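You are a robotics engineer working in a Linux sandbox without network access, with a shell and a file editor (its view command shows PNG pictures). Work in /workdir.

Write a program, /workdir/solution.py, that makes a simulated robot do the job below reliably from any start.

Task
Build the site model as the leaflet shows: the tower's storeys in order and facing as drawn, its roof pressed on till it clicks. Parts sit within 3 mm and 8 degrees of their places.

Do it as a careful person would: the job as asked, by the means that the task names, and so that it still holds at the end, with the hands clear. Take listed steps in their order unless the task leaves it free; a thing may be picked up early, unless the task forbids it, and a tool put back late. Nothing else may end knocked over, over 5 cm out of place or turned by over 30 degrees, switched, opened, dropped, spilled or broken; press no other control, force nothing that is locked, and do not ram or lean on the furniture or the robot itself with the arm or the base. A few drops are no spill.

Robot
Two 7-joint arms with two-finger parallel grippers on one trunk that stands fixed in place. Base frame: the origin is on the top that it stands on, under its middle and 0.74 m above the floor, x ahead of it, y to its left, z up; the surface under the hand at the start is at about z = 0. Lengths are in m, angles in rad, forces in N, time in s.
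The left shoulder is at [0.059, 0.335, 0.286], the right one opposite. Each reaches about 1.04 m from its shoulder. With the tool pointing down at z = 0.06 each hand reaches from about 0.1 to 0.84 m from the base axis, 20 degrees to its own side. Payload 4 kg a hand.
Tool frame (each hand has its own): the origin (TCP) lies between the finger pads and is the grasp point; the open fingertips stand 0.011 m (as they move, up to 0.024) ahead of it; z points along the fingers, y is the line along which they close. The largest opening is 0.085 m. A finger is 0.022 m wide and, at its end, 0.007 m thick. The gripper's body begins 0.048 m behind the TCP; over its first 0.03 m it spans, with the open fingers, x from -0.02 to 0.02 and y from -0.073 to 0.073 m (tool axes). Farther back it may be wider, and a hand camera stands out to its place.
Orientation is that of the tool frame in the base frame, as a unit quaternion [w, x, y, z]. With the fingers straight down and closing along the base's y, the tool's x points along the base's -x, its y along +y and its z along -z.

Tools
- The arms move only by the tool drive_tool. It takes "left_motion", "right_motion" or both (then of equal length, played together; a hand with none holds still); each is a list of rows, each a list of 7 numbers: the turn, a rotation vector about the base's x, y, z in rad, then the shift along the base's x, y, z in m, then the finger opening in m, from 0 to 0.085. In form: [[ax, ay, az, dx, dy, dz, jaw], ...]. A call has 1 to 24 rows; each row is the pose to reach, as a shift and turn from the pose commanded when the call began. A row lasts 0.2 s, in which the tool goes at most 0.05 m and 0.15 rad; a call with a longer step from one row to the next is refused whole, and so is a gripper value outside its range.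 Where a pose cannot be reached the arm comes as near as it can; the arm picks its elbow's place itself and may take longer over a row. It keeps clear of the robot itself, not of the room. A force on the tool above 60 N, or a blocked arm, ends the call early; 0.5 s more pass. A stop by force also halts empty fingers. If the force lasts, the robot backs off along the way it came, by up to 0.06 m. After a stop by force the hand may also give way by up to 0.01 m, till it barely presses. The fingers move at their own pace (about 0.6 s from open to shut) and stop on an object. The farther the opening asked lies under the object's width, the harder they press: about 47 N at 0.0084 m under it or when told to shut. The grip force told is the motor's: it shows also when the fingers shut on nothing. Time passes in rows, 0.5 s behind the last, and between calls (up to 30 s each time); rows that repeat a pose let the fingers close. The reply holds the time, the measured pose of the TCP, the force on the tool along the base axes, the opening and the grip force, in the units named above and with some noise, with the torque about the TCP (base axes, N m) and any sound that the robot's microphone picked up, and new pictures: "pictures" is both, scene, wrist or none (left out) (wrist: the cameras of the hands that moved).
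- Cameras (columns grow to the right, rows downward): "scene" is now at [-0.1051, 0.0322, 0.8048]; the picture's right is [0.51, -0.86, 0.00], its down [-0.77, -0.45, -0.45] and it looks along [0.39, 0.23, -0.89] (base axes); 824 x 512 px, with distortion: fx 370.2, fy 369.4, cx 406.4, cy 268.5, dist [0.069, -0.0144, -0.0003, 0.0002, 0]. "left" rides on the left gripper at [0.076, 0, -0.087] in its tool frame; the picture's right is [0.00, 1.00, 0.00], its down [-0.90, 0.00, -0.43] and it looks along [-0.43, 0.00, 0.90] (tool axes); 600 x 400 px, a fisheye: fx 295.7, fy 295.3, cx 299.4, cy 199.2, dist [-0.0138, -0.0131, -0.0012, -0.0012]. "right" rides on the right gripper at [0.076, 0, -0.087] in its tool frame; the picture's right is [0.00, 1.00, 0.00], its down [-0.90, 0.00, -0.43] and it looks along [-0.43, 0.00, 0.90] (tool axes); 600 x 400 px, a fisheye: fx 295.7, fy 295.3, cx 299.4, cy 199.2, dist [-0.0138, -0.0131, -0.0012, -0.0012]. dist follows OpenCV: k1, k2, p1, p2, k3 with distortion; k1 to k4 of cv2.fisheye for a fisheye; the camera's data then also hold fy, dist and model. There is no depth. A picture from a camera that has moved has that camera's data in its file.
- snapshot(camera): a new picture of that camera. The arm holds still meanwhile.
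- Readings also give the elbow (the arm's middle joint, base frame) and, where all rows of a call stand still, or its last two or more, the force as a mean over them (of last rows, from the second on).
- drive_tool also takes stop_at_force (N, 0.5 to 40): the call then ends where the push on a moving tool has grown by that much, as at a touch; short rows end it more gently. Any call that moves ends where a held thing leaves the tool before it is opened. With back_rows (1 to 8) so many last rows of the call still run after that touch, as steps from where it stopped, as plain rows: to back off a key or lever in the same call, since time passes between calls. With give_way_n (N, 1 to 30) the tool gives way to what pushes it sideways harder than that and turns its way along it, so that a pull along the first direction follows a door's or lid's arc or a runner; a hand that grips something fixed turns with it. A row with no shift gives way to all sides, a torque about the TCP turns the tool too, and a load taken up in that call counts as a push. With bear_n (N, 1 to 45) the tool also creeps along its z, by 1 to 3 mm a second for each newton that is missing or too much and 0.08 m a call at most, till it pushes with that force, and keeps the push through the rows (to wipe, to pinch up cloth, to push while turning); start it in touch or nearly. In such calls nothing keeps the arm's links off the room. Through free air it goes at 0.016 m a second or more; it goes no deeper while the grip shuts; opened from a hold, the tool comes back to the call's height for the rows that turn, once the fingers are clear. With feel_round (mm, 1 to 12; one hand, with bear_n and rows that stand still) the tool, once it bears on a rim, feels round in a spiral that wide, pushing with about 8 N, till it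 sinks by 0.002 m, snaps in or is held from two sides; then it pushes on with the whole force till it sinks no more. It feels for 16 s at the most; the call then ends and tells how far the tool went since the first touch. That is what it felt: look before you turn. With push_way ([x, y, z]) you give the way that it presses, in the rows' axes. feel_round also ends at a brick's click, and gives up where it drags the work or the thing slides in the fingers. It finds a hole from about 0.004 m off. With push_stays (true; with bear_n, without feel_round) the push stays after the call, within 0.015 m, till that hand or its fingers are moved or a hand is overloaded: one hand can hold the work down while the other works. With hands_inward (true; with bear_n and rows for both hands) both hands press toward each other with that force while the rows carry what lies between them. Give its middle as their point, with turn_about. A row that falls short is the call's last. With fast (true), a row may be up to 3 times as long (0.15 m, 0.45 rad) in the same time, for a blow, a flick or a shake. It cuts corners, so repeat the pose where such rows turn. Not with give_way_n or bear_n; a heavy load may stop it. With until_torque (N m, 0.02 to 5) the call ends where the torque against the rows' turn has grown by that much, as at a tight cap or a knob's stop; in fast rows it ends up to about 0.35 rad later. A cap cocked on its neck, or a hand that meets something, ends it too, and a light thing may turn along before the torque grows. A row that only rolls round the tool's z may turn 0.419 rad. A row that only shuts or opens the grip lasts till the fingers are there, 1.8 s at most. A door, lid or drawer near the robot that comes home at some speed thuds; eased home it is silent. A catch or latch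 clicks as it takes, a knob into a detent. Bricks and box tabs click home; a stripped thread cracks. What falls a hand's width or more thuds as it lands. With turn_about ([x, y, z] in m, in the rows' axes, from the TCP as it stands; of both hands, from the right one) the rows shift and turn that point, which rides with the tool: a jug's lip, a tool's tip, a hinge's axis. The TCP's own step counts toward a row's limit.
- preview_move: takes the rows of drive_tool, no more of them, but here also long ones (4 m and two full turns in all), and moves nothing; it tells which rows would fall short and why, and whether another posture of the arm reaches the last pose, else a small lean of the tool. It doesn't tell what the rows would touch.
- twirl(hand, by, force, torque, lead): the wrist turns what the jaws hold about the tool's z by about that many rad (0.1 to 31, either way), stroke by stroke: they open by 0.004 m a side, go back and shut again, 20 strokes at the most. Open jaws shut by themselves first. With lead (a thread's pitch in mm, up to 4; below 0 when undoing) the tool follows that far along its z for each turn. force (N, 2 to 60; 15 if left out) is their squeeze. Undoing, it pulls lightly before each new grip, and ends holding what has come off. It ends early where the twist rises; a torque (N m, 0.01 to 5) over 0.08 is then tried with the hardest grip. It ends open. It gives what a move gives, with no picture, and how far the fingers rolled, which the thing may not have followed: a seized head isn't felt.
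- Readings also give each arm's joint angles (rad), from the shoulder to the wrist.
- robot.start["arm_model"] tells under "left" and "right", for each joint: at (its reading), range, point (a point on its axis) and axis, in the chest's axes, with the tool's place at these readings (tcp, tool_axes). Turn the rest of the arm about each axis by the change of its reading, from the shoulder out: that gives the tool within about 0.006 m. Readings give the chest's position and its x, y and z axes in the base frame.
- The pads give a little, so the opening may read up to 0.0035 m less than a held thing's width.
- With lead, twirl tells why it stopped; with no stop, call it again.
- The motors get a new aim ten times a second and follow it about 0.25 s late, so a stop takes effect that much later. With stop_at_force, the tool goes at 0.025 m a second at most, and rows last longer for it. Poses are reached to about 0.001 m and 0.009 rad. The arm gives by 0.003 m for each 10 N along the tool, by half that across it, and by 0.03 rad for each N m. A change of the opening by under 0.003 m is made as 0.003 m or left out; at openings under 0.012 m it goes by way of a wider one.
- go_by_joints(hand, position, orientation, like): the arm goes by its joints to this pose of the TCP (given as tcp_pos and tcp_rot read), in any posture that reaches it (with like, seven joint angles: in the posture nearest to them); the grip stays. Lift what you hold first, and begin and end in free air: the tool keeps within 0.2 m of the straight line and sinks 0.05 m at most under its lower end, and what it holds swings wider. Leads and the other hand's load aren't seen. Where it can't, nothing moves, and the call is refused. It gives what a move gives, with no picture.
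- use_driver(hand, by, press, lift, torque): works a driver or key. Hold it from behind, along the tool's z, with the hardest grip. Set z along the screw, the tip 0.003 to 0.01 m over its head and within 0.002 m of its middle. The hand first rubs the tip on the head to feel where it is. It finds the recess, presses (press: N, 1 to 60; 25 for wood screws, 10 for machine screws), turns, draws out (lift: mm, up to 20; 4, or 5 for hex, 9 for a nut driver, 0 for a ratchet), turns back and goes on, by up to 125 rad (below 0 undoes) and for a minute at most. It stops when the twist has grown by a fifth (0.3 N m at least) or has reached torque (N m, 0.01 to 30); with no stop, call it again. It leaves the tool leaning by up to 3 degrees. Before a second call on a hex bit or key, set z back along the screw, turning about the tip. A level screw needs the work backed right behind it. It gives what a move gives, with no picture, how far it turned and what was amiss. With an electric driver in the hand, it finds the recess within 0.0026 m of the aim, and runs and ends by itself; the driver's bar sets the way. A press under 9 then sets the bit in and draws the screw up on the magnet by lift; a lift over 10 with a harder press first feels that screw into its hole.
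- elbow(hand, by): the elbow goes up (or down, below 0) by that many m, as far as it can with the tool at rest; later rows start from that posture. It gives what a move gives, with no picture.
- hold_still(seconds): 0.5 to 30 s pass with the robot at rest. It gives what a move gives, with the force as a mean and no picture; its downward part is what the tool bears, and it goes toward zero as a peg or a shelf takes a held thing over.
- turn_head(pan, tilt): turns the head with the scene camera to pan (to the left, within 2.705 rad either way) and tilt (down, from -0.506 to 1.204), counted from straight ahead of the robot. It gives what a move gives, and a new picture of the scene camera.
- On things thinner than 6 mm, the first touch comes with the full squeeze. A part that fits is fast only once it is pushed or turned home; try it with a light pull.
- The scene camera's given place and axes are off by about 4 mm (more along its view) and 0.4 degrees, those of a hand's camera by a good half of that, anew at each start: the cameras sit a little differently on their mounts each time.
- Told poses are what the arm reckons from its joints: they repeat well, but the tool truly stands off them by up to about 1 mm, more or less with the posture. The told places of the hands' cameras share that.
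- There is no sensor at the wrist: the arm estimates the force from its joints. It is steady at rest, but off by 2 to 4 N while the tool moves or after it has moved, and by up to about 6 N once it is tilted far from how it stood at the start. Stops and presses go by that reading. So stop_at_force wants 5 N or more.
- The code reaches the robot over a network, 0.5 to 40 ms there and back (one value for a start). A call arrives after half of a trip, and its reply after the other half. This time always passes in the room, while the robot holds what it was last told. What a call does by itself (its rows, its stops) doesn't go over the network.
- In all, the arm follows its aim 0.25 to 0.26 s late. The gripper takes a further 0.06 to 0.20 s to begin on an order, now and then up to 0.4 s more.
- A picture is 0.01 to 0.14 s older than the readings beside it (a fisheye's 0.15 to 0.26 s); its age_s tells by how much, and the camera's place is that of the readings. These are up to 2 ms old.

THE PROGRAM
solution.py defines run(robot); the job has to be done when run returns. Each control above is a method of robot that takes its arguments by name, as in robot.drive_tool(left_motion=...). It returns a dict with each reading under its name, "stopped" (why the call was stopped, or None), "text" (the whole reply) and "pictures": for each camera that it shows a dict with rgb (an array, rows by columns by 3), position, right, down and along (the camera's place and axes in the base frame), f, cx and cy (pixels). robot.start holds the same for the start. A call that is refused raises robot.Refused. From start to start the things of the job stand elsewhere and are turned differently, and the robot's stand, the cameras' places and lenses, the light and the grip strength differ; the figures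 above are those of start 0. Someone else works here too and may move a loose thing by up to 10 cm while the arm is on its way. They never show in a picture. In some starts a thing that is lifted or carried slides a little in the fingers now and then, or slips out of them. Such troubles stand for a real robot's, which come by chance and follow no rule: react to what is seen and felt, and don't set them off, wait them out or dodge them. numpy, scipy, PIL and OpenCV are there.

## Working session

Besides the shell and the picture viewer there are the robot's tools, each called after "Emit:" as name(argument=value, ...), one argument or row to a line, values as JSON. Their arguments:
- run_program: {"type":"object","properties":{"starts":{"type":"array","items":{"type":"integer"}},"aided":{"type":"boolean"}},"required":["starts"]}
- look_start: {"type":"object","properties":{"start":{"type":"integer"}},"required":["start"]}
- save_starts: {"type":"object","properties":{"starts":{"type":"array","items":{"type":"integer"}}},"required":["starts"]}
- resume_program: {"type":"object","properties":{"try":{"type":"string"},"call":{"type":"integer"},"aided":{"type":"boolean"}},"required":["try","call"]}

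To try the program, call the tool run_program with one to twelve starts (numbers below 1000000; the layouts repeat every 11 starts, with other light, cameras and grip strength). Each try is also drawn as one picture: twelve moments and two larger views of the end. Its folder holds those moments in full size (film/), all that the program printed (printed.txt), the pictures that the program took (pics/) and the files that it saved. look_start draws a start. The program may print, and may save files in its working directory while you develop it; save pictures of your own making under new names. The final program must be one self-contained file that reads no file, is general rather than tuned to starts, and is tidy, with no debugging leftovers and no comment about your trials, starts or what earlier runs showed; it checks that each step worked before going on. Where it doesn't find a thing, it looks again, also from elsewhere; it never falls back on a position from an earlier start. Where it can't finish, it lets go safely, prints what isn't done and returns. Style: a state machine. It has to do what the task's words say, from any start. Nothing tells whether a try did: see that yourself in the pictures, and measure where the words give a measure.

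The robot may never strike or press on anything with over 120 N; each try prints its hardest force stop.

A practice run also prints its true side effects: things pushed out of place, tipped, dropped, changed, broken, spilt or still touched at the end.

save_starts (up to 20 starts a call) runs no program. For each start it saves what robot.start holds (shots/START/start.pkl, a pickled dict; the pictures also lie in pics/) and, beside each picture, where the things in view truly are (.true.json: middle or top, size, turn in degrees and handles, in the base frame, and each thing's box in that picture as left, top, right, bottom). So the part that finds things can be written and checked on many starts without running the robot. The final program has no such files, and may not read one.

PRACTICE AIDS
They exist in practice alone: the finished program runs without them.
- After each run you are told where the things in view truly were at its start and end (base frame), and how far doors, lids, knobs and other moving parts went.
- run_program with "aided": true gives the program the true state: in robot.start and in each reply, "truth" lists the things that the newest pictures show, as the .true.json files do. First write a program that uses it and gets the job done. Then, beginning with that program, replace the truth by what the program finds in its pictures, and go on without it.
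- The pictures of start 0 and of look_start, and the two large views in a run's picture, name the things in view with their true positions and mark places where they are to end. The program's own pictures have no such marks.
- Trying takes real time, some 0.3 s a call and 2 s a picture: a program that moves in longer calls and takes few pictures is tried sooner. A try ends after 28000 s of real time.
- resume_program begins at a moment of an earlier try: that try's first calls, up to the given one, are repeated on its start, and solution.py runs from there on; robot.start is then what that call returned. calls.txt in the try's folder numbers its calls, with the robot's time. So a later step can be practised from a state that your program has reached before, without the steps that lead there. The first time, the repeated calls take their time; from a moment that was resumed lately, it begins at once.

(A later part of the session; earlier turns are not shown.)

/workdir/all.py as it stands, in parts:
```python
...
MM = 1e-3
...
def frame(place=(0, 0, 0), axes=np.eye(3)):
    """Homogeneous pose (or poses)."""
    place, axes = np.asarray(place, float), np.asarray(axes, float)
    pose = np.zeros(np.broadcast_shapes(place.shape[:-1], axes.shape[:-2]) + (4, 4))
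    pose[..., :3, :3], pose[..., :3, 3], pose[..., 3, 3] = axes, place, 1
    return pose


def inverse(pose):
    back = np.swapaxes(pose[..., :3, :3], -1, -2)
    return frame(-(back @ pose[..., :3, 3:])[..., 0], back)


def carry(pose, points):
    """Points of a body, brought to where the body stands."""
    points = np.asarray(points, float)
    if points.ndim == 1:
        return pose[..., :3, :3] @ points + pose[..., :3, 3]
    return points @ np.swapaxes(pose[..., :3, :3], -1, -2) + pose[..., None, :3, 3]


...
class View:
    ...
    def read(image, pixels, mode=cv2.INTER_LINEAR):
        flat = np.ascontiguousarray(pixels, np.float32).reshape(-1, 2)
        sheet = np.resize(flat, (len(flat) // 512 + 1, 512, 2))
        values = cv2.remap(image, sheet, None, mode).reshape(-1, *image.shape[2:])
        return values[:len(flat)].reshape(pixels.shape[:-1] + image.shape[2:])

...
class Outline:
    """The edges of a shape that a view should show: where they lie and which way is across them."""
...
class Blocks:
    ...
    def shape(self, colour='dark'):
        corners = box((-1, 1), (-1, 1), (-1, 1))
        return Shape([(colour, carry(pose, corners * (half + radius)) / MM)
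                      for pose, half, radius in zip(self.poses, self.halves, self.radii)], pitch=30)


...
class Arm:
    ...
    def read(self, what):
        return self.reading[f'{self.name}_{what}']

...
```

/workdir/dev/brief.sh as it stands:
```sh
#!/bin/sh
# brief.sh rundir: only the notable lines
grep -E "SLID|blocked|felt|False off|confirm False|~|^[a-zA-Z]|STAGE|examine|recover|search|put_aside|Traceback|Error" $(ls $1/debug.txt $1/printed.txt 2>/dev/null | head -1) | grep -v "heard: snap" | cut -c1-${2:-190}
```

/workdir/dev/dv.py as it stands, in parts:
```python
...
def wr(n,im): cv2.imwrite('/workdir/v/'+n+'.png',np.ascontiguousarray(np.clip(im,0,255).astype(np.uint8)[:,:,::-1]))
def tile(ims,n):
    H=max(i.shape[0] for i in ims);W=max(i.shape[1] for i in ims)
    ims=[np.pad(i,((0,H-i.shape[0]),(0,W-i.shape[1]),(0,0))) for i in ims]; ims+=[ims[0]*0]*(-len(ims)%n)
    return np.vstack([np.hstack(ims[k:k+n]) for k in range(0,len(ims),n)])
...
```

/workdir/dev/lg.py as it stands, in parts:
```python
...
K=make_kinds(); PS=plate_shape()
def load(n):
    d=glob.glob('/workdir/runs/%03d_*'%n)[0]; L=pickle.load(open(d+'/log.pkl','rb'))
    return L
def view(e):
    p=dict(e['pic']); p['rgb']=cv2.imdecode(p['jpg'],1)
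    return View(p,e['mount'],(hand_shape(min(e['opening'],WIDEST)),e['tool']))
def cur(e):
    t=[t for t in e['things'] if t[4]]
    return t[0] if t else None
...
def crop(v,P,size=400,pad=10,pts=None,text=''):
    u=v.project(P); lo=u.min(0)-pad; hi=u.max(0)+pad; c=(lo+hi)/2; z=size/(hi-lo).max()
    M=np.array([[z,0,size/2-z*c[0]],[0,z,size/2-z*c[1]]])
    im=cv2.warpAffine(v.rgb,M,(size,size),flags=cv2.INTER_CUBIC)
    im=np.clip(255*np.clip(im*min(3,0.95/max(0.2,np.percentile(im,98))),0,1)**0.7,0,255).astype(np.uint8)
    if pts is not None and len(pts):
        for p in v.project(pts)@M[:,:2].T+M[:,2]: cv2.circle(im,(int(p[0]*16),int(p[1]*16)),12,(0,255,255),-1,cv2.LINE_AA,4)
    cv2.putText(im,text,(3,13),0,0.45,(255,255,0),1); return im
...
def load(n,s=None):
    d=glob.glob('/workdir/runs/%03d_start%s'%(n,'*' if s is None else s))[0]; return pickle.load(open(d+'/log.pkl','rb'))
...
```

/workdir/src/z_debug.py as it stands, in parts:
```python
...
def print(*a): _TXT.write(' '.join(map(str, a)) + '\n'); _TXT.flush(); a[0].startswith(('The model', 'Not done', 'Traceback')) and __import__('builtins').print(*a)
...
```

Emit:
run_program(
  starts=[32,36,37,38],
  aided=true,
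)

```text
start 32: the program ran to its end; ended at 740 s after 444 calls; force stops 0; side effects: none; picture: runs/021_start32/film.png
truly, at the start (base frame, m): orange storey block middle [0.371, -0.177, 0.019], turned -149.0 degrees; white storey block middle [0.089, -0.189, 0.011], turned 123.0 degrees; teal storey block middle [0.036, -0.115, 0.011], turned -179.0 degrees; white storey block middle [0.384, -0.28, 0.019], turned -65.0 degrees; blue storey block middle [0.222, -0.036, 0.019], turned 27.0 degrees; market hall middle [0.262, -0.548, 0.027], turned 124.0 degrees; planetarium dome middle [0.235, -0.693, 0.026], turned 17.0 degrees; foot bridge middle [0.406, -0.544, 0.015], turned -9.0 degrees; model tree middle [0.107, -0.262, 0.024], turned 100.0 degrees; model tree middle [0.196, -0.552, 0.032], turned -135.0 degrees; model tree middle [0.212, -0.624, 0.032], turned 170.0 degrees; tower roof middle [0.317, -0.028, 0.025], turned -123.0 degrees; site model leaflet middle [0.556, -0.581, 0.133], turned -90.0 degrees; control board leaflet middle [0.572, -0.125, 0.133], turned -90.0 degrees; model kit board middle [0.273, -0.35, 0.009], turned -90.0 degrees; site plate middle [0.236, -0.35, 0.077], turned -90.0 degrees
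truly, at the end (base frame, m): orange storey block middle [0.258, -0.293, 0.04], turned -90.0 degrees; white storey block middle [0.259, -0.304, 0.106], turned -90.0 degrees; teal storey block middle [0.259, -0.282, 0.084], turned 91.0 degrees; white storey block middle [0.259, -0.304, 0.062], turned -90.0 degrees; blue storey block middle [0.259, -0.282, 0.128], turned 90.0 degrees; market hall middle [0.283, -0.416, 0.048], turned 90.0 degrees; planetarium dome middle [0.194, -0.435, 0.05], turned -60.0 degrees; foot bridge middle [0.192, -0.354, 0.048], turned -90.0 degrees; model tree middle [0.232, -0.389, 0.053], turned 85.0 degrees; model tree middle [0.181, -0.293, 0.053], turned -53.0 degrees; model tree middle [0.181, -0.251, 0.053], turned -152.0 degrees; tower roof middle [0.259, -0.293, 0.157], turned 90.0 degrees; drop off tray middle [0.458, 0.27, 0.03], turned -90.0 degrees
The model is built.

start 36: the program ran to its end; ended at 870 s after 508 calls; force stops 0; side effects: none; picture: runs/021_start36/film.png
truly, at the start (base frame, m): orange storey block middle [0.466, -0.235, 0.016], turned 94.0 degrees; white storey block middle [0.247, -0.12, 0.019], turned 61.0 degrees; teal storey block middle [0.073, -0.155, 0.011], turned 89.0 degrees; white storey block middle [0.477, -0.317, 0.011], turned 78.0 degrees; blue storey block middle [0.202, 0.038, 0.017], turned 79.0 degrees; market hall middle [0.459, -0.421, 0.025], turned -139.0 degrees; planetarium dome middle [0.182, -0.639, 0.025], turned -158.0 degrees; foot bridge middle [0.349, -0.497, 0.017], turned -74.0 degrees; model tree middle [0.074, -0.407, 0.024], turned 118.0 degrees; model tree middle [0.118, -0.218, 0.024], turned 131.0 degrees; model tree middle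 [0.248, -0.474, 0.032], turned 157.0 degrees; tower roof middle [0.421, -0.018, 0.025], turned -120.0 degrees; control board leaflet middle [0.622, -0.075, 0.133], turned -90.0 degrees; site model leaflet middle [0.624, -0.519, 0.133], turned -90.0 degrees; site plate middle [0.286, -0.3, 0.077], turned -90.0 degrees; model kit board middle [0.323, -0.3, 0.009], turned -90.0 degrees
truly, at the end (base frame, m): orange storey block middle [0.309, -0.243, 0.04], turned -90.0 degrees; white storey block middle [0.308, -0.254, 0.062], turned -90.0 degrees; teal storey block middle [0.308, -0.232, 0.084], turned 90.0 degrees; white storey block middle [0.308, -0.254, 0.106], turned -90.0 degrees; blue storey block middle [0.309, -0.232, 0.128], turned 90.0 degrees; market hall middle [0.332, -0.366, 0.048], turned 90.0 degrees; planetarium dome middle [0.243, -0.384, 0.05], turned 150.0 degrees; foot bridge middle [0.241, -0.304, 0.048], turned 89.0 degrees; model tree middle [0.281, -0.341, 0.053], turned -61.0 degrees; model tree middle [0.23, -0.201, 0.053], turned -90.0 degrees; model tree middle [0.23, -0.242, 0.053], turned -143.0 degrees; tower roof middle [0.308, -0.243, 0.157], turned 90.0 degrees
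The model is built.

start 37: the program ran to its end; ended at 573 s after 245 calls; force stops 0; side effects: none; picture: runs/021_start37/film.png
truly, at the start (base frame, m): orange storey block middle [0.422, -0.05, 0.019], turned -33.0 degrees; white storey block middle [0.04, -0.117, 0.011], turned -36.0 degrees; teal storey block middle [0.251, -0.006, 0.019], turned 107.0 degrees; white storey block middle [0.44, -0.128, 0.019], turned 2.0 degrees; blue storey block middle [0.463, 0.041, 0.017], turned 126.0 degrees; market hall middle [0.46, -0.269, 0.025], turned 139.0 degrees; planetarium dome middle [0.369, -0.495, 0.029], turned -19.0 degrees; foot bridge middle [0.452, -0.406, 0.016], turned 1.0 degrees; model tree middle [0.118, -0.444, 0.024], turned -146.0 degrees; model tree middle [0.153, -0.24, 0.024], turned -130.0 degrees; model tree middle [0.251, -0.471, 0.032], turned 13.0 degrees; tower roof middle [0.412, 0.14, 0.022], turned 178.0 degrees; control board leaflet middle [0.622, 0.025, 0.133], turned -90.0 degrees; collect tray middle [0.508, -0.82, 0.03], turned -90.0 degrees; site model leaflet middle [0.622, -0.425, 0.133], turned -90.0 degrees; site plate middle [0.286, -0.2, 0.077], turned -90.0 degrees
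truly, at the end (base frame, m): orange storey block middle [0.422, -0.05, 0.019], turned -33.0 degrees; white storey block middle [0.04, -0.117, 0.011], turned -36.0 degrees; teal storey block middle [0.289, 0.05, 0.019], turned 135.0 degrees; white storey block middle [0.44, -0.128, 0.019], turned 2.0 degrees; blue storey block middle [0.463, 0.041, 0.017], turned 125.0 degrees; market hall middle [0.332, -0.266, 0.048], turned -90.0 degrees; planetarium dome middle [0.243, -0.285, 0.05], turned -30.0 degrees; foot bridge middle [0.241, -0.204, 0.048], turned -90.0 degrees; model tree middle [0.23, -0.141, 0.053], turned 4.0 degrees; model tree middle [0.281, -0.24, 0.053], turned 172.0 degrees; model tree middle [0.301, -0.288, 0.041], turned 24.0 degrees; tower roof middle [0.412, 0.14, 0.022], turned 178.0 degrees
Not done: tree, orange storey, white storey, teal storey, white storey, blue storey, roof

start 38: the program ran to its end; ended at 1008 s after 528 calls; force stops 0; side effects: none; picture: runs/021_start38/film.png
truly, at the start (base frame, m): orange storey block middle [0.457, 0.38, 0.018], turned 124.0 degrees; white storey block middle [0.125, 0.468, 0.011], turned -71.0 degrees; teal storey block middle [0.264, 0.583, 0.019], turned -154.0 degrees; white storey block middle [0.342, 0.473, 0.019], turned -136.0 degrees; blue storey block middle [0.434, 0.538, 0.019], turned 44.0 degrees; market hall middle [0.417, 0.181, 0.027], turned -100.0 degrees; planetarium dome middle [0.254, -0.046, 0.026], turned -96.0 degrees; foot bridge middle [0.431, 0.085, 0.017], turned 126.0 degrees; model tree middle [0.233, 0.035, 0.032], turned 153.0 degrees; model tree middle [0.125, 0.259, 0.024], turned 124.0 degrees; model tree middle [0.166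, 0.201, 0.024], turned -96.0 degrees; tower roof middle [0.38, 0.637, 0.024], turned 115.0 degrees; control board leaflet middle [0.622, 0.525, 0.133], turned -90.0 degrees; site model leaflet middle [0.585, 0.081, 0.133], turned -90.0 degrees; model kit board middle [0.323, 0.3, 0.009], turned -90.0 degrees; site plate middle [0.286, 0.3, 0.077], turned -90.0 degrees
truly, at the end (base frame, m): orange storey block middle [0.308, 0.357, 0.04], turned -90.0 degrees; white storey block middle [0.308, 0.346, 0.106], turned -90.0 degrees; teal storey block middle [0.308, 0.368, 0.084], turned 90.0 degrees; white storey block middle [0.308, 0.346, 0.062], turned -90.0 degrees; blue storey block middle [0.308, 0.368, 0.128], turned 90.0 degrees; market hall middle [0.332, 0.234, 0.048], turned -90.0 degrees; planetarium dome middle [0.242, 0.216, 0.05], turned 90.0 degrees; foot bridge middle [0.241, 0.296, 0.048], turned 90.0 degrees; model tree middle [0.23, 0.359, 0.053], turned 28.0 degrees; model tree middle [0.317, 0.303, 0.041], turned 39.0 degrees; model tree middle [0.23, 0.399, 0.053], turned -140.0 degrees; tower roof middle [0.308, 0.357, 0.157], turned -90.0 degrees
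Not done: tree
```

```bash
cd /workdir && sed -i 's/^grep -E "SLID|blocked|felt|/grep -E "SLID.*SLID|/; s/grep -v "heard: snap"/grep -vE "heard: snap|since the first touch|aligning" | uniq/' dev/brief.sh; for s in 32 36; do echo == $s; sh dev/brief.sh runs/021_start$s 150 | tail -42; done; grep -h elbow runs/021_start32/debug.txt | head -8; grep -c elbow runs/021_*/debug.txt
```

```text
== 32
[ 91.0] choose (cpu 0.5) >>> pink right cost 13.2 w18 tilt -15 STAGE [ 0.28 -0.11  0.01] at [ 407. -544.   15.] up 0.98
FORCED SLIP of pink at [ 281. -116.  162.]
carry_over: forced
[153.6] recover (cpu 0.9) lacking []
FORCED SLIP of orange at [ 339. -242.  194.]
carry_over: forced
[303.2] recover (cpu 0.9) lacking []
[308.2] examine (cpu 0.9) orange [ 342. -169.   37.] up 0.00 m0.83
    SLID inhand [ 1.28 -0.13  0.92 -0.3   2.22 -0.3 ] m0.84 SLID
insert: the part does not go into its seat
[443.8] recover (cpu 0.0) lacking []
[443.8] put_aside (cpu 0.1) 
FORCED SLIP of teal at [ 264. -277.  178.]
carry_over: forced
[541.4] recover (cpu 1.2) lacking []
carry_over: the left arm has no clear way
[593.4] recover (cpu 0.0) lacking []
[593.4] put_aside (cpu 0.9) 
FORCED SLIP of white at [ 299. -140.   77.]
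carry_over: forced
[607.2] recover (cpu 1.0) lacking []
FORCED SLIP of red at [ 318. -152.  160.]
carry_over: forced
[686.0] recover (cpu 1.0) lacking []
The model is built.
== 36
FORCED SLIP of yellow at [ 458. -421.  121.]
carry_over: forced
[ 68.5] recover (cpu 0.5) lacking []
[124.9] choose (cpu 0.8) >>> pink right cost 8.8 w18 tilt 0 STAGE [ 0.31 -0.01  0.01] at [ 349. -497.   17.] up 1.00
FORCED SLIP of pink at [309. -10.  95.]
carry_over: forced
[144.9] recover (cpu 0.3) lacking []
FORCED SLIP of green at [ 130. -176.  152.]
carry_over: forced
[221.0] recover (cpu 0.7) lacking []
    SLID inhand [-6.76  0.41  6.   -0.06 -9.36  0.04] m0.65 SLID
    #61 in place green: False off [-0.66 -0.32  0.05  0.07 -0.48  0.02] m0.39 s14
    #62 in place green: False off [ 0.32  0.37 -0.32 -0.33  0.28 -0.  ] m0.15 s3
    #63 in place green: False off [ 0.2  -0.1  -0.12  0.09  0.18  0.  ] m0.07 s1
the green part is not at its place
[360.7] examine (cpu 0.6) green [ 271. -338.   45.] up 0.26 m0.76 green [ 122. -191.   13.] up 0.01 m0.88
[426.7] choose (cpu 6.2) >>> green left cost 14.0 w24 tilt 97 STAGE [ 0.29 -0.02  0.02] at [ 122. -191.   13.] up 0.01
carry_over: the left arm has no clear way
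[450.0] recover (cpu 0.0) lacking []
[450.0] put_aside (cpu 4.2) 
[462.8] choose (cpu 3.3) >>> green left cost 14.5 w24 tilt 97 STAGE [0.31 0.01 0.02] at [ 126. -191.   12.] up -0.02
carry_over: the left arm has no clear way
[475.6] recover (cpu 0.0) lacking []
[475.6] put_aside (cpu 4.5) 
[488.6] choose (cpu 3.2) >>> green left cost 15.3 w24 tilt 97 STAGE [0.33 0.   0.02] at [ 126. -191.   12.] up -0.02
carry_over: the left arm has no clear way
[500.8] recover (cpu 0.0) lacking []
[500.8] put_aside (cpu 4.3) 
[513.8] choose (cpu 3.6) >>> green left cost 16.8 w24 tilt -89 STAGE [0.31 0.01 0.02] at [ 127. -192.   12.] up -0.01
    SLID inhand [ 1.73  0.8   1.93  0.04  5.   -0.12] m0.98 SLID
FORCED SLIP of blue at [214.  14. 139.]
carry_over: forced
[752.9] recover (cpu 0.8) lacking []
      ~ heard: thud / stopped in row 12 (left hand): the held thing left the tool; the commanded pose is now the measured one
carry_over: the part slipped out of the fingers
[774.3] recover (cpu 0.4) lacking []
FORCED SLIP of red at [413. -55. 182.]
carry_over: forced
[817.0] recover (cpu 0.3) lacking []
The model is built.
    elbow [ 0.6  0.7 -0.4] -> [ 0.7  0.7 -0.2] tool [-0.1 -0.1  0.1 -0.1  0.   0. ] F [-0.1, 0.1, -0.3] 
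    elbow [0.1 0.3 0.7] -> [-0.2  0.3  0.3] tool [ 0.  -0.1  0.   0.  -0.1 -0.1] F [0.8, 0.4, 0.6] 
    elbow [ 0.2  0.4 -0.5] -> [ 0.4  0.4 -0.3] tool [ 0.2 -0.3  0.  -0.1  0.   0.1] F [-2.8, 0.3, -0.8] 
    elbow [-0.8  0.5  0.4] -> [-0.8  0.5  0.4] tool [ 0.1  0.1 -0.1  0.2 -0.   0. ] F [-1.4, 0.7, 0.9] 
    elbow [-0.1  0.5  0.7] -> [-0.2  0.5  0.5] tool [ 0.4  0.  -0.2  0.1  0.  -0. ] F [-1.0, 2.2, -1.3] 
    elbow [0.2 0.4 0.5] -> [-0.1  0.4  0.2] tool [ 0.1  0.   0.   0.  -0.1  0. ] F [-0.9, 0.0, 0.2] 
    elbow [ 0.   0.6 -0.7] -> [ 0.2  0.5 -0.4] tool [-0.1  0.   0.   0.   0.   0. ] F [-0.9, 1.2, -0.5] 
    elbow [ 0.9  0.6 -0.4] -> [ 1.   0.6 -0.3] tool [ 0.  -0.4 -0.4  0.   0.   0. ] F [-0.2, 1.7, -1.2] 
runs/021_start32/debug.txt:20
runs/021_start36/debug.txt:31
runs/021_start37/debug.txt:17
runs/021_start38/debug.txt:35
```

```bash
cd /workdir && for s in 37 38; do echo == $s; sh dev/brief.sh runs/021_start$s 150 | grep -v "recover (" | head -48; done
```

```text
== 37
FORCED SLIP of yellow at [ 459. -269.  121.]
carry_over: forced
FORCED SLIP of green at [ 280. -238.  107.]
carry_over: forced
[214.9] examine (cpu 0.7) green [ 300. -285.   41.] up -0.02 m0.83
[227.2] choose (cpu 15.3) >>> teal right cost 33.5 w42 tilt 0 STAGE [0.29 0.05 0.01] at [250.  -6.  20.] up 1.00
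choose: there is no way to take the tree
[282.7] examine (cpu 0.8) green [ 301. -288.   40.] up -0.01 m0.78
choose: there is no way to take the tree
[319.1] examine (cpu 0.7) green [ 301. -288.   40.] up -0.02 m0.77
choose: there is no way to take the tree
[354.6] examine (cpu 1.2) green [ 301. -288.   41.] up -0.00 m0.75 green [ 118. -444.   24.] up 1.00 m0.93
choose: there is no way to take the tree
[432.0] examine (cpu 0.8) green [ 301. -287.   41.] up -0.00 m0.81
choose: there is no way to take the tree
[461.9] examine (cpu 0.8) green [ 301. -287.   41.] up -0.00 m0.77
choose: there is no way to take the tree
[488.0] examine (cpu 0.8) green [ 301. -288.   41.] up -0.01 m0.77
choose: there is no way to take the tree
[515.3] examine (cpu 0.9) green [ 301. -287.   40.] up -0.00 m0.84
choose: there is no way to take the tree
[541.0] examine (cpu 0.8) green [ 301. -287.   40.] up 0.01 m0.82
choose: there is no way to take the tree
Not done: tree, orange storey, white storey, teal storey, white storey, blue storey, roof
== 38
FORCED SLIP of purple at [254. -46. 122.]
carry_over: forced
[ 89.2] examine (cpu 0.3) purple [459. -75.  26.] up 0.02 m0.93
[103.9] choose (cpu 7.7) >>> purple left cost 16.2 w50 tilt 97 STAGE [0.3  0.07 0.03] at [459. -75.  26.] up 0.02
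FORCED SLIP of pink at [431.  86.  93.]
carry_over: forced
FORCED SLIP of green at [232.  35. 128.]
carry_over: forced
FORCED SLIP of white at [202. 451. 181.]
carry_over: forced
[504.9] search (cpu 15.5) lacking []
[526.2] examine (cpu 13.1) 
[552.2] search (cpu 8.4) lacking []
[580.8] examine (cpu 0.6) white [136. 460.  12.] up -1.00 m0.87
[594.8] choose (cpu 1.3) >>> white left cost 13.7 w42 tilt -135 STAGE [0.32 0.08 0.04] at [136. 460.  12.] up -1.00
    #122 in place green: False off [-0.51  0.39 -0.03 -0.32 -0.41 -0.  ] m0.16 s2
    #123 in place green: False off [-1.19  1.74  0.15 -1.73 -1.07  0.03] m0.45 s9
    #124 in place green: False off [-1.41  0.14  0.25 -0.14 -1.3   0.02] m0.34 s7
the green part is not at its place
    #138 in place green: False off [ 0.15 -0.06 -0.19  0.05  0.15 -0.01] m0.07 s2
    #139 in place green: False off [ 0.04 -0.05 -0.    0.04  0.03  0.  ] m0.05 s0
    #140 in place green: False off [ 0.06 -0.05 -0.04  0.04  0.06 -0.  ] m0.05 s1
the green part is not at its place
[799.8] examine (cpu 4.1) 
[812.6] search (cpu 3.0) lacking []
[839.5] examine (cpu 3.1) 
[854.0] search (cpu 2.9) lacking []
[877.4] examine (cpu 2.6) 
[892.8] search (cpu 3.1) lacking []
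[916.0] examine (cpu 1.1) green [317. 303.  41.] up 0.03 m0.80
choose: there is no way to take the tree
[944.3] examine (cpu 1.3) green [316. 303.  39.] up 0.02 m0.73
choose: there is no way to take the tree
[976.1] examine (cpu 1.1) green [316. 303.  40.] up 0.04 m0.72
choose: there is no way to take the tree
Not done: tree
```

```bash
cd /workdir && grep -n -B12 -A6 "SLID inhand \[-6.76" runs/021_start36/debug.txt | grep -v elbow | cut -c1-170 | head -24; echo; grep -n "green" runs/021_start38/debug.txt | cut -c1-150 | sed -n 4,22p;  grep -n -B28 "does not go" runs/021_start32/debug.txt | grep -v elbow | cut -c1-180
```

```text
89-    #42 aligning: [-0.23  0.13 13.3   0.02  0.13  0.02]  inhand [-0.89 -0.42 -0.4   0.7  -0.25 -0.28] m0.90
90-    #42 probe: [ 0.37 -0.47 -1.    0.02  0.13  0.02] F [0.1, 0.3, 0.6] True
91-    #43 seated: [ 0.37 -0.47 -1.    0.02  0.13  0.02] F [0.1, 0.3, 0.6] seen [ 0.41 -0.35 -1.12  0.52  0.63  0.36] m0.71/0.87
92-    #44 in place green: True off [-0.27 -0.35 -1.09 -0.22 -0.08 -0.07] m0.91 s33
93-[271.3] choose (cpu 5.0) >>> green right cost 3.6 w24 tilt 45 direct at [  74. -408.   25.] up 1.00
95-[271.3] reach (cpu 0.3) m0.94 c0.74 q [-1.1  0.7  0.5  2.3 -0.2  1.   0.3]
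96-    #46 confirm True [-0.19 -0.28  0.43 -0.25  0.33  1.91] m0.68 c0.52
97-[289.4] grip (cpu 0.1) opening 23.2 force 24
99-[295.9] carry_over (cpu 0.1)  q [-0.3  0.8 -0.1  1.8 -0.   1.3 -0.1]
100-    #47 aligning: [ 2.3   1.73 25.47  0.09  0.07  0.39]  inhand [-0.43  0.26 -0.08 -0.18 -0.03 -0.01] m0.72
101:    SLID inhand [-6.76  0.41  6.   -0.06 -9.36  0.04] m0.65 SLID
102-[303.2] carry_over (cpu 0.0)  q [-0.3  0.7 -0.1  2.  -0.   1.2 -0.2]
103-    #49 aligning: [-0.22 -0.52 25.76  0.03 -0.53 -0.48]  inhand [ 0.08 -0.09 -0.51 -0.06  0.88  0.05] m0.67
104-    #50 aligning: [ 0.95 -0.22 13.17  0.13  1.    0.13]  inhand [ 0.12 -0.18 -0.27 -0.01 -0.3  -0.01] m0.64
105-    #51 aligning: [-0.07 -0.22 11.83  0.09 -0.37  0.21]  inhand [ 0.03 -0.12 -0.1   0.09  0.31 -0.06] m0.62
106-    #51 probe: [ 0.43 -0.22  7.03 -0.24 -0.11  0.22] F [-0.5, -1.2, 1.8] True
107-    #51 probe: [ 0.53 -0.22  6.93 -0.24 -0.11  0.22] F [-0.9, -0.6, 1.4] True

75:[222.1] choose (cpu 8.5) >>> green right cost 1.3 w24 tilt 15 direct at [232.  34.  32.] up 1.00
79:FORCED SLIP of green at [232.  35. 128.]
82:[247.7] choose (cpu 8.3) >>> green right cost 1.3 w24 tilt 15 direct at [165. 200.  25.] up 1.00
91:    #49 in place green: True off [ 0.07  0.03 -1.09  0.59  0.06 -0.01] m0.92 s28
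92:[280.1] choose (cpu 6.4) >>> green right cost 0.9 w24 tilt 29 direct at [232.  35.  32.] up 1.00
102:    #55 in place green: True off [-0.19  0.51 -0.48 -0.38  0.36  0.01] m0.80 s29
103:[316.1] choose (cpu 3.1) >>> green right cost 0.8 w24 tilt 22 direct at [124. 258.  25.] up 1.00
129:    #68 in place green: True off [-1.35  0.97 -0.36 -1.48 -0.93  0.  ] m0.83 s28
238:    #122 in place green: True off [ 0.18 -0.14 -0.15  0.2   0.19 -0.  ] m0.88 s13
239:    #122 in place green: False off [-0.51  0.39 -0.03 -0.32 -0.41 -0.  ] m0.16 s2
240:    #123 in place green: False off [-1.19  1.74  0.15 -1.73 -1.07  0.03] m0.45 s9
241:    #124 in place green: False off [-1.41  0.14  0.25 -0.14 -1.3   0.02] m0.34 s7
242:the green part is not at its place
244:[731.7] choose (cpu 1.8) >>> green left cost 2.0 w24 tilt 22 direct at [276. 262.  54.] up 0.99
271:    #138 in place green: False off [ 0.15 -0.06 -0.19  0.05  0.15 -0.01] m0.07 s2
272:    #139 in place green: False off [ 0.04 -0.05 -0.    0.04  0.03  0.  ] m0.05 s0
273:    #140 in place green: False off [ 0.06 -0.05 -0.04  0.04  0.06 -0.  ] m0.05 s1
274:the green part is not at its place
298:[916.0] examine (cpu 1.1) green [317. 303.  41.] up 0.03 m0.80
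130-      ~ the right tool went since the first touch: [0.0001, -0.0005, -0.0001]
131-    #69 felt: [  0.64  -0.29 116.01   0.13   0.24   1.16] F [-0.7, 1.8, 4.5] None
132-    #70 blocked: [  0.64  -0.29 116.01   0.13   0.24   1.16] F [-0.7, 1.8, 4.5] seen [  0.04  -0.44 116.39   0.2    0.18   0.6 ] m0.69/0.90
133-    #71 aligning: [  0.66  -0.95 118.98   0.1    0.02   2.37]  inhand [-1.15  0.01 -0.97  0.14 -2.21  0.06] m0.73
134-    #72 aligning: [ -0.44  -0.06 121.82   0.14  -2.13  -0.25]  inhand [-0.01  0.1  -0.63  0.18 -0.03  0.09] m0.69
135-    #73 aligning: [  0.32   0.53 120.1    0.02  -0.34   0.  ]  inhand [ 0.06  0.17 -0.58  0.09  0.06  0.09] m0.70
136-    #73 probe: [  0.22   0.43 115.7   -0.08  -0.34   0.05] F [-1.7, 2.5, 0.0] True
137-    #73 probe: [  0.92   0.33 115.2    0.02  -0.08   0.  ] F [-1.9, 2.4, -0.1] True
138-    #74 blocked: [  0.92   0.33 115.2    0.02  -0.08   0.  ] F [-1.9, 2.4, -0.1] seen [  1.05   0.05 115.22   0.03   0.03  -0.15] m0.69/0.89
139-      ~ the right tool went since the first touch: [0.0016, -0.0001, -0.0003]
140-    #74 felt: [  2.22   0.23 115.1   -0.33   0.79  -1.09] F [-2.5, -2.2, 7.6] None
141-    #75 blocked: [  2.22   0.23 115.1   -0.33   0.79  -1.09] F [-2.5, -2.2, 7.6] seen [  2.33   0.21 115.15  -0.31   0.8   -1.25] m0.70/0.86
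142-    #76 aligning: [  4.49   1.72 118.79   0.02   0.24  -0.63]  inhand [ 0.4   0.23 -0.51  0.13  0.23  0.09] m0.70
143-    #77 aligning: [  0.54  -0.8  122.19  -0.38   0.03   0.31]  inhand [ 0.02  0.08 -0.66 -0.09  0.15  0.05] m0.71
144-    #77 probe: [  0.24   0.   115.49  -0.12   0.29   0.32] F [-1.3, 1.5, 0.2] True
145-    #77 probe: [  0.34   0.1  115.49  -0.12   0.29   0.32] F [-1.7, 1.7, -0.2] True
146-    #78 blocked: [  0.34   0.1  115.49  -0.12   0.29   0.32] F [-1.7, 1.7, -0.2] seen [ -0.39   0.46 115.49  -0.06   0.34   0.32] m0.71/0.88
147-      ~ the right tool went since the first touch: [-0.0002, -0.008, 0.0]
148-    #78 felt: [  0.24  -7.7  115.69   0.44   0.08   1.33] F [-0.5, 3.8, 8.8] None
149-    #79 blocked: [  0.24  -7.7  115.69   0.44   0.08   1.33] F [-0.5, 3.8, 8.8] seen [ -0.79  -7.76 115.35   0.47   0.17   0.94] m0.72/0.88
150-    #80 aligning: [ -3.09  -7.98 117.82   0.36   0.13   0.87]  inhand [-0.02  0.36 -0.42  0.03  0.08  0.1 ] m0.71
151-    #81 aligning: [ -0.31   0.43 122.56   0.05   0.59   0.26]  inhand [-0.08  0.27 -0.55 -0.01 -0.22 -0.07] m0.69
152-    #81 probe: [  0.69  -0.57 115.36  -0.16   0.23   0.35] F [0.4, 2.3, 0.5] True
153-    #81 probe: [  0.79  -0.57 115.36  -0.21   0.23   0.24] F [0.4, 2.2, 0.3] True
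154-    #82 blocked: [  0.79  -0.57 115.36  -0.21   0.23   0.24] F [0.4, 2.2, 0.3] seen [  0.23  -0.7  116.53  -0.3    2.17   0.11] m0.71/0.89
155-      ~ the right tool went since the first touch: [-0.0008, 0.0016, -0.0002]
156-    #82 felt: [ -0.11   1.33 115.16  -0.31   0.33  -3.46] F [-0.9, 1.6, 5.9] None
157-    #83 blocked: [ -0.11   1.33 115.16  -0.31   0.33  -3.46] F [-0.9, 1.6, 5.9] seen [ -0.17   2.07 116.54  -0.43   2.27  -3.75] m0.66/0.89
158:insert: the part does not go into its seat
```

```bash
cd /workdir && sed -n 104,129p runs/021_start38/debug.txt | grep -v elbow | cut -c1-170; sed -n 245,270p runs/021_start38/debug.txt | grep -v elbow| cut -c1-170; cat > /tmp/a.py <<'E'
exec(open('/workdir/dev/lg.py').read())
L=load(21,38); sh=K['tree'].shape; ims=[]
for i in (67,68,122,123,124,125,128,136,137,138):
    e=L[i]; v=view(e); P=e['plate']@frame(np.array([-5.15,-40.3,1])*MM); t=cur(e)
    if t and t[3]: P=t[1]
    ims.append(crop(v,carry(P,sh.corners),240,18,Outline(v,sh,P).points[::2],'%d %s'%(i,e['state'])))
    print(i,[(x['centre'],x['tilt']) for x in e['truth'] if 'tree' in x['name'] and x['centre'][0]>.25])
wr('a',tile(ims,5))
E
python3 /tmp/a.py
```

```text
[316.1] reach (cpu 0.4) m0.92 c0.61 q [ 1.4  0.7  0.1  1.7 -0.7  0.5 -1.9]
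    #57 confirm True [ 0.04  0.75  0.03  0.17 -0.2  -0.54] m0.75 c0.52
[323.3] grip (cpu 0.1) opening 23.5 force 25
[329.6] carry_over (cpu 0.5)  q [ 1.   1.1 -0.   0.7 -0.3  1.5 -1. ]
    #58 aligning: [ 1.34  1.75 23.75 -0.33  0.62 -0.46]  inhand [ 0.91 -0.6   1.1  -0.43 -0.32  0.3 ] m0.89
    #59 aligning: [ 0.31 -0.27 13.31 -0.25 -0.41 -0.03]  inhand [ 0.64 -0.84  0.92 -0.33 -0.24  0.44] m0.88
    #59 probe: [ 0.01  0.23  7.71 -0.   -0.05  0.04] F [1.8, -1.7, -1.2] True
    #59 probe: [0.21 0.13 7.61 0.11 0.06 0.02] F [2.0, -1.7, -0.7] True
    #60 blocked: [0.21 0.13 7.61 0.11 0.06 0.02] F [2.0, -1.7, -0.7] seen [ 0.3   0.01  8.06 -0.21  0.56 -0.13] m0.91/0.86
    #61 aligning: [ 0.17  0.08 12.35  0.25  0.14  0.15]  inhand [ 0.61 -0.7   0.86 -0.33 -0.32  0.27] m0.86
    #61 probe: [ 0.17  0.08  7.55 -0.31  0.03  0.26] F [0.2, -1.3, -1.1] True
    #61 probe: [ 0.17  0.18  7.55 -0.09  0.03  0.21] F [0.9, -1.6, -0.7] True
    #62 blocked: [ 0.17  0.18  7.55 -0.09  0.03  0.21] F [0.9, -1.6, -0.7] seen [ 1.55 -0.8   7.93 -0.05  0.34  0.42] m0.92/0.85
      ~ the right tool went since the first touch: [-0.0001, 0.0005, 0.0]
    #62 felt: [-0.13  0.88  7.55  0.18 -0.22  0.39] F [1.0, -3.3, 8.1] None
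    #63 blocked: [-0.13  0.88  7.55  0.18 -0.22  0.39] F [1.0, -3.3, 8.1] seen [ 1.27 -0.1   7.86  0.2   0.05  0.15] m0.87/0.84
    #64 aligning: [-0.56  0.4   7.71  0.27 -0.33 -0.19]  inhand [ 0.74 -0.56  1.   -0.26 -0.29  0.36] m0.83
    #65 aligning: [ 0.19 -0.68 11.76  0.2   0.29  0.5 ]  inhand [ 0.58 -0.48  0.87 -0.27 -0.38  0.44] m0.87
    #65 probe: [-0.11  0.32  7.96 -0.25 -0.3   0.  ] F [0.5, -1.1, -1.1] True
    #65 probe: [-0.51  0.42  7.96 -0.25 -0.3   0.  ] F [0.2, -1.2, -1.7] True
    #66 blocked: [-0.51  0.42  7.96 -0.25 -0.3   0.  ] F [0.2, -1.2, -1.7] seen [ 0.41  0.08  7.97 -0.41 -0.03 -0.25] m0.84/0.85
      ~ the right tool went since the first touch: [-0.0034, -0.0009, -0.0091] / stopped in row 1 (right hand): it sank and bears again, or is held from two sides; the co
    #66 felt: [-3.71 -0.48 -1.44 -0.27  0.4  -0.11] F [1.4, -1.1, -0.4] None
    #67 seated: [-3.71 -0.48 -1.44 -0.27  0.4  -0.11] F [1.4, -1.1, -0.4] seen [-3.78 -0.65 -1.06 -0.07  0.62 -0.1 ] m0.75/0.85
    #68 in place green: True off [-1.35  0.97 -0.36 -1.48 -0.93  0.  ] m0.83 s28
[731.7] reach (cpu 0.2) m0.84 c0.68 q [0.4 0.3 0.1 2.2 0.1 0.9 0.1]
    #126 confirm True [-0.07  0.57  0.44 -0.86 -0.87 -1.28] m0.68 c0.34
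[738.1] grip (cpu 0.2) opening 23.5 force 25
[744.4] carry_over (cpu 0.0)  q [0.4 0.5 0.  2.1 0.  0.9 0.1]
    #127 aligning: [-1.88 -1.2  25.62  0.62 -1.8  -0.17]  inhand [ 0.3   0.31 -0.7   1.31  1.66 -0.74] m0.67
    #128 aligning: [ 0.96  0.29 12.8  -0.39  0.29  0.28]  inhand [ 0.38  0.1  -0.18  0.64  1.8  -0.65] m0.67
    #128 probe: [ 0.36 -0.21  7.    0.25 -0.    0.24] F [0.1, -0.9, 2.1] True
    #128 probe: [ 0.46 -0.21  7.    0.25 -0.    0.24] F [0.2, -0.6, 2.3] True
    #129 blocked: [ 0.46 -0.21  7.    0.25 -0.    0.24] F [0.2, -0.6, 2.3] seen [ 0.52 -0.37  7.02  0.05 -0.19  0.37] m0.64/0.81
    #130 aligning: [-0.74 -0.03 11.53  0.12 -0.05  0.32]  inhand [ 0.18  0.25 -0.12  0.42  1.51 -0.88] m0.66
    #130 probe: [ 0.06  0.07  5.93  0.14 -0.04 -0.17] F [0.7, -0.5, 1.6] True
    #130 probe: [ 0.26  0.17  5.93 -0.07  0.14 -0.22] F [0.9, -0.8, 0.9] True
    #131 blocked: [ 0.26  0.17  5.93 -0.07  0.14 -0.22] F [0.9, -0.8, 0.9] seen [ 0.42  0.06  6.91 -0.13 -0.29 -0.55] m0.61/0.80
      ~ the left tool went since the first touch: [0.0, -0.0001, -0.0002]
    #131 felt: [0.26 0.07 5.73 0.22 0.25 0.93] F [1.8, 1.7, 6.4] None
    #132 blocked: [0.26 0.07 5.73 0.22 0.25 0.93] F [1.8, 1.7, 6.4] seen [ 0.21 -0.11  7.1  -0.3   0.26 -0.41] m0.58/0.78
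    #133 aligning: [-0.53 -1.62 10.12 -0.08  0.89 -0.83]  inhand [ 0.07  0.88 -0.46  0.35  1.08  0.54] m0.60
    #134 aligning: [ 0.08 -0.15 14.54  0.64  0.38  0.97]  inhand [-0.56  0.93 -0.34  0.4   0.32 -0.58] m0.70
    #135 aligning: [ 0.41 -0.17 10.96 -0.83 -0.84 -0.79]  inhand [ 0.21  0.87 -0.78  0.49  1.32  0.4 ] m0.61
    #135 probe: [ 0.41 -0.87  7.26 -0.37 -0.01 -0.26] F [0.3, -0.4, 1.7] True
    #135 probe: [ 0.51 -0.87  7.26 -0.37 -0.01 -0.26] F [0.4, -0.4, 1.6] True
    #136 blocked: [ 0.51 -0.87  7.26 -0.37 -0.01 -0.26] F [0.4, -0.4, 1.6] seen [ 0.59 -0.85  7.16 -0.46 -0.45 -0.14] m0.63/0.82
      ~ the left tool went since the first touch: [0.0044, -0.0023, -0.009] / stopped in row 1 (left hand): it sank and bears again, or is held from two sides; the comman
    #136 felt: [ 4.51 -3.27 -1.54 -0.25  0.45 -0.26] F [0.9, -0.9, 3.1] None
    #137 seated: [ 4.51 -3.27 -1.54 -0.25  0.45 -0.26] F [0.9, -0.9, 3.1] seen [ 4.18 -1.71 -1.87  1.01  2.17 -0.36] m0.72/0.80
67 [([0.279, 0.26, 0.053], 4)]
68 [([0.279, 0.262, 0.053], 6)]
122 [([0.278, 0.262, 0.053], 12)]
123 [([0.278, 0.262, 0.053], 12)]
124 [([0.278, 0.262, 0.053], 12)]
125 [([0.278, 0.262, 0.053], 12)]
128 [([0.284, 0.258, 0.068], 8)]
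136 [([0.285, 0.257, 0.062], 9)]
137 [([0.289, 0.255, 0.053], 9)]
138 [([0.307, 0.297, 0.041], 90)]
```

View /workdir/v/a.png

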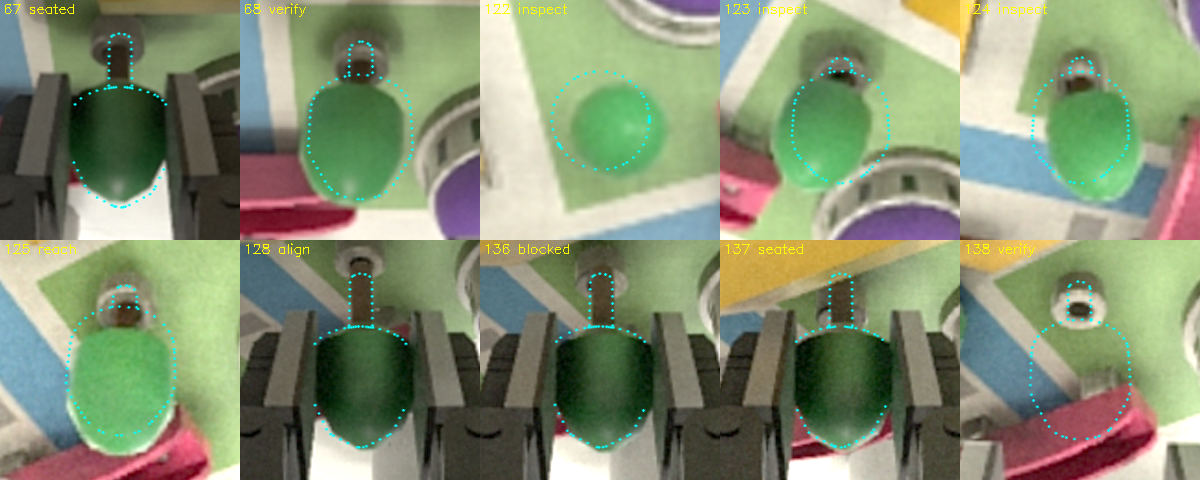

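```bash
cd /workdir && cat > /tmp/a.py <<'E'
exec(open('/workdir/dev/lg.py').read())
for d in sorted(glob.glob('runs/01[89]_*')+glob.glob('runs/02*')):
    L=pickle.load(open(d+'/log.pkl','rb')); o=''
    for e in L:
        t=cur(e)
        if t and t[0]=='tree' and e['state'] in('grip','align','blocked','seated','verify') and e['truth']:
            T=[x for x in e['truth'] if 'tree' in x['name']]
            if not T: continue
            m=carry(t[1],K['tree'].shape.middle); x=min(T,key=lambda x:np.linalg.norm(x['centre']-m))
            if np.linalg.norm(x['centre']-m)<.02: o+={'grip':' | g','align':'a','blocked':'B','seated':'s','verify':'v'}[e['state']]+'%d'%x['tilt']
    end=[x['tilt'] for e in L[-6:] for x in e['truth'] or [] if 'tree' in x['name']][-3:]
    print(d[5:],o,' end',end)
E
python3 /tmp/a.py; grep -n "def tree_shape" -A8 src/b_kit.py
```

```text
018_start2  | g0a0a1B1a1s0v0 | g0a1a1s1v0 | g0a1a1s0v0  end [0, 0, 0]
018_start4  | g0a1a1a1s0v0 | g0a1a1s1v0 | g0a1a1s0v0  end [0, 0, 0]
018_start5  | g0a0a0B1a1s1v0 | g0a1a1s0v0 | g0 | g0a0a1a0s1v0  end [0, 0, 0]
018_start6  | g0a1a1s0v0 | g0a1a1B1a0a1a1B0s0v0 | g0a0a1s0v0  end [0, 0, 0]
019_start10  | g0a0a1B0a0B0s3v3 | g0a0a0s0v0 | g0a1a1s1v0  end [0, 0, 0]
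019_start21  | g0a1a1s1v0 | g0a1a1B1a1B1s1v0 | g0 | g0 | g0a1a1s1v0  end [0, 0, 0]
019_start53  | g0a1a1s1v0 | g0a2a0s0v0 | g0a1a1B1a0B1s1v0  end [0, 0, 0]
019_start7  | g0a0a1a0s0v0 | g0a1a0B1a1a1s1v0 | g0a0a0s0v0  end [0, 0, 0]
019_start8  | g0a1a1s1v0 | g0a2a1s1v0 | g0a2a1s1v0  end [0, 0, 0]
019_start9   end [0, 0, 0]
020_start20  | g0a0a0s0v0 | g0a1a1s0v0 | g0a0a0a0s0v0  end [0, 0, 0]
020_start32  | g0a1a0B1a1a0a0B1s2v0 | g0  end [0, 0, 0]
020_start33  | g0a0a1s0v0 | g0 | g0a0a0s0v0 | g0a1a1s1v0  end [0, 0, 0]
020_start34  | g0a1a1s1v0 | g0a0a0s0v0 | g0a1a1s1v0  end [0, 0, 0]
020_start35  | g0a0a0s0v0 | g0a0a0B1a1B1s0v0 | g0a0a0s0v0  end [0, 0, 0]
020_start9  | g0a1a1a1s1v0 | g0a1a1s1v0 | g0a0a0B0a0s0v0  end [0, 0, 0]
021_start32  | g0a0a0s0v0 | g0a1a1a1s1v0 | g0a2a1s1v0  end [0, 0, 0]
021_start36  | g0 | g0a1a1s1v0 | g0a0a0a9a9a9B9a9B9B9a9a9a10B10s10v74v74v74 | g74a2a2s2v0 | g90v90 | g90v90 | g90v90 | g90v90 | g90a1a1s0v0  end [0, 0, 0]
021_start37  | g0 | g0a0a0s0v0 | g0a0a1B1a1a0s0v0  end [0, 0, 90]
021_start38  | g0 | g0a1a1s1v0 | g0a0a0s1v0 | g0a0a1B1a1B1B1a1a0B1s4v6 | g12a9a8B8a8B8B9a9a9a10B9s9  end [0, 90, 0]
135:def tree_shape():
136-    crown = [(4, 18), (12, 23.6), (11.9, 35.2), (7.8, 43.9), (1.8, 47.9)]
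137-    return Shape([('brown', lathe([(3, 0), (3, 18)], sides=24)), ('green', lathe(crown, sides=24))], pitch=1.2)
138-
139-
140-ROOF_TOP = 15
141-
142-
143-def roof_shape():
```

```bash
cd /workdir && sed -n 108,126p runs/021_start36/debug.txt | grep -v elbow | cut -c1-170; cat > /tmp/a.py <<'E'
exec(open('/workdir/dev/lg.py').read())
L=load(21,36); sh=K['tree'].shape; ims=[]
for i in (46,47,48,49,50,51,52,53):
    e=L[i]; v=view(e); t=cur(e); P=t[1]
    ims.append(crop(v,carry(P,sh.corners),300,28,Outline(v,sh,P).points[::2],'%d %s'%(i,e['state'])))
    x=min([x for x in e['truth'] if 'tree' in x['name']],key=lambda x:np.linalg.norm(x['centre']-P[:3,3])); print(i,x['tilt'],carry(inverse(e['tool']),np.array(x['centre']))*1e3,(x['centre']-carry(P,sh.middle))*1e3,e['opening'])
wr('a',tile(ims,4))
E
python3 /tmp/a.py
```

```text
    #52 blocked: [ 0.53 -0.22  6.93 -0.24 -0.11  0.22] F [-0.9, -0.6, 1.4] seen [ 0.11 -0.26  7.08  0.11  0.56  0.1 ] m0.64/0.89
    #53 aligning: [ 0.39 -0.22 11.82 -0.25 -0.27  0.17]  inhand [ 0.06 -0.21 -0.26  0.1   0.4  -0.07] m0.64
    #53 probe: [-0.21 -0.72  6.12  0.31  0.06 -0.49] F [1.4, 1.4, 0.1] True
    #53 probe: [ 0.19 -0.62  6.12  0.16  0.33 -0.31] F [1.0, 0.7, -0.4] True
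    #54 blocked: [ 0.19 -0.62  6.12  0.16  0.33 -0.31] F [1.0, 0.7, -0.4] seen [-1.41  0.16  7.2   0.49  1.27 -0.34] m0.61/0.89
      ~ the right tool went since the first touch: [-0.0003, 0.0002, 0.0001]
    #54 felt: [-0.11 -0.42  6.12  0.03 -0.31  0.68] F [2.9, -2.7, 5.3] None
    #55 blocked: [-0.11 -0.42  6.12  0.03 -0.31  0.68] F [2.9, -2.7, 5.3] seen [-0.56 -0.43  7.11  0.17  0.14  0.48] m0.68/0.89
    #56 aligning: [-2.27  0.4  10.06 -0.05 -0.3   0.59]  inhand [-0.18 -0.08 -0.4   0.07  0.5  -0.05] m0.59
    #57 aligning: [ 1.63 -0.02 14.61  0.12  0.48 -0.13]  inhand [-0.17 -0.28 -0.3   0.   -0.31 -0.02] m0.66
    #58 aligning: [-0.23 -0.28 11.07  0.07 -0.14 -0.16]  inhand [ 0.28 -0.26 -0.34  0.1  -0.05 -0.07] m0.65
    #58 probe: [ 0.17 -0.28  7.17  0.07 -0.14 -0.16] F [0.5, -0.5, -0.1] True
    #58 probe: [ 0.27 -0.28  7.17  0.07 -0.14 -0.16] F [0.2, -0.7, 0.2] True
    #59 blocked: [ 0.27 -0.28  7.17  0.07 -0.14 -0.16] F [0.2, -0.7, 0.2] seen [ 0.95 -0.24  7.11 -0.26 -1.16 -0.13] m0.68/0.90
      ~ the right tool went since the first touch: [0.0027, -0.002, -0.0091] / stopped in row 1 (right hand): it sank and bears again, or is held from two sides; the comm
    #59 felt: [ 2.77 -1.98 -1.83  0.17  0.32 -0.05] F [0.4, -0.6, 2.0] None
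    #60 seated: [ 2.77 -1.98 -1.83  0.17  0.32 -0.05] F [0.4, -0.6, 2.0] seen [ 2.48 -1.96 -1.98 -0.27 -0.39 -0.07] m0.41/0.90
    #61 in place green: False off [-0.66 -0.32  0.05  0.07 -0.48  0.02] m0.39 s14
    #62 in place green: False off [ 0.32  0.37 -0.32 -0.33  0.28 -0.  ] m0.15 s3
46 0 [ 5.22 -0.87 22.01] [ 0.93 -1.18  0.28] 0.0372
47 0 [ 4.97  0.22 21.14] [ 1.54 -0.64  0.63] 0.0232
48 0 [ 5.65 -0.35 22.27] [ 1.38 -0.02 -0.64] 0.0232
49 9 [ 5.51  0.17 21.88] [ 6.44 -1.58  0.52] 0.0232
50 9 [ 5.18 -0.49 22.3 ] [ 6.13 -0.75  0.33] 0.0232
51 9 [ 5.19  0.2  21.42] [ 6.46 -1.55  1.12] 0.0232
52 9 [ 4.84  0.22 21.83] [ 5.96 -1.42  0.97] 0.0232
53 9 [ 5.1   0.28 21.27] [ 6.46 -1.62  1.27] 0.0232
```

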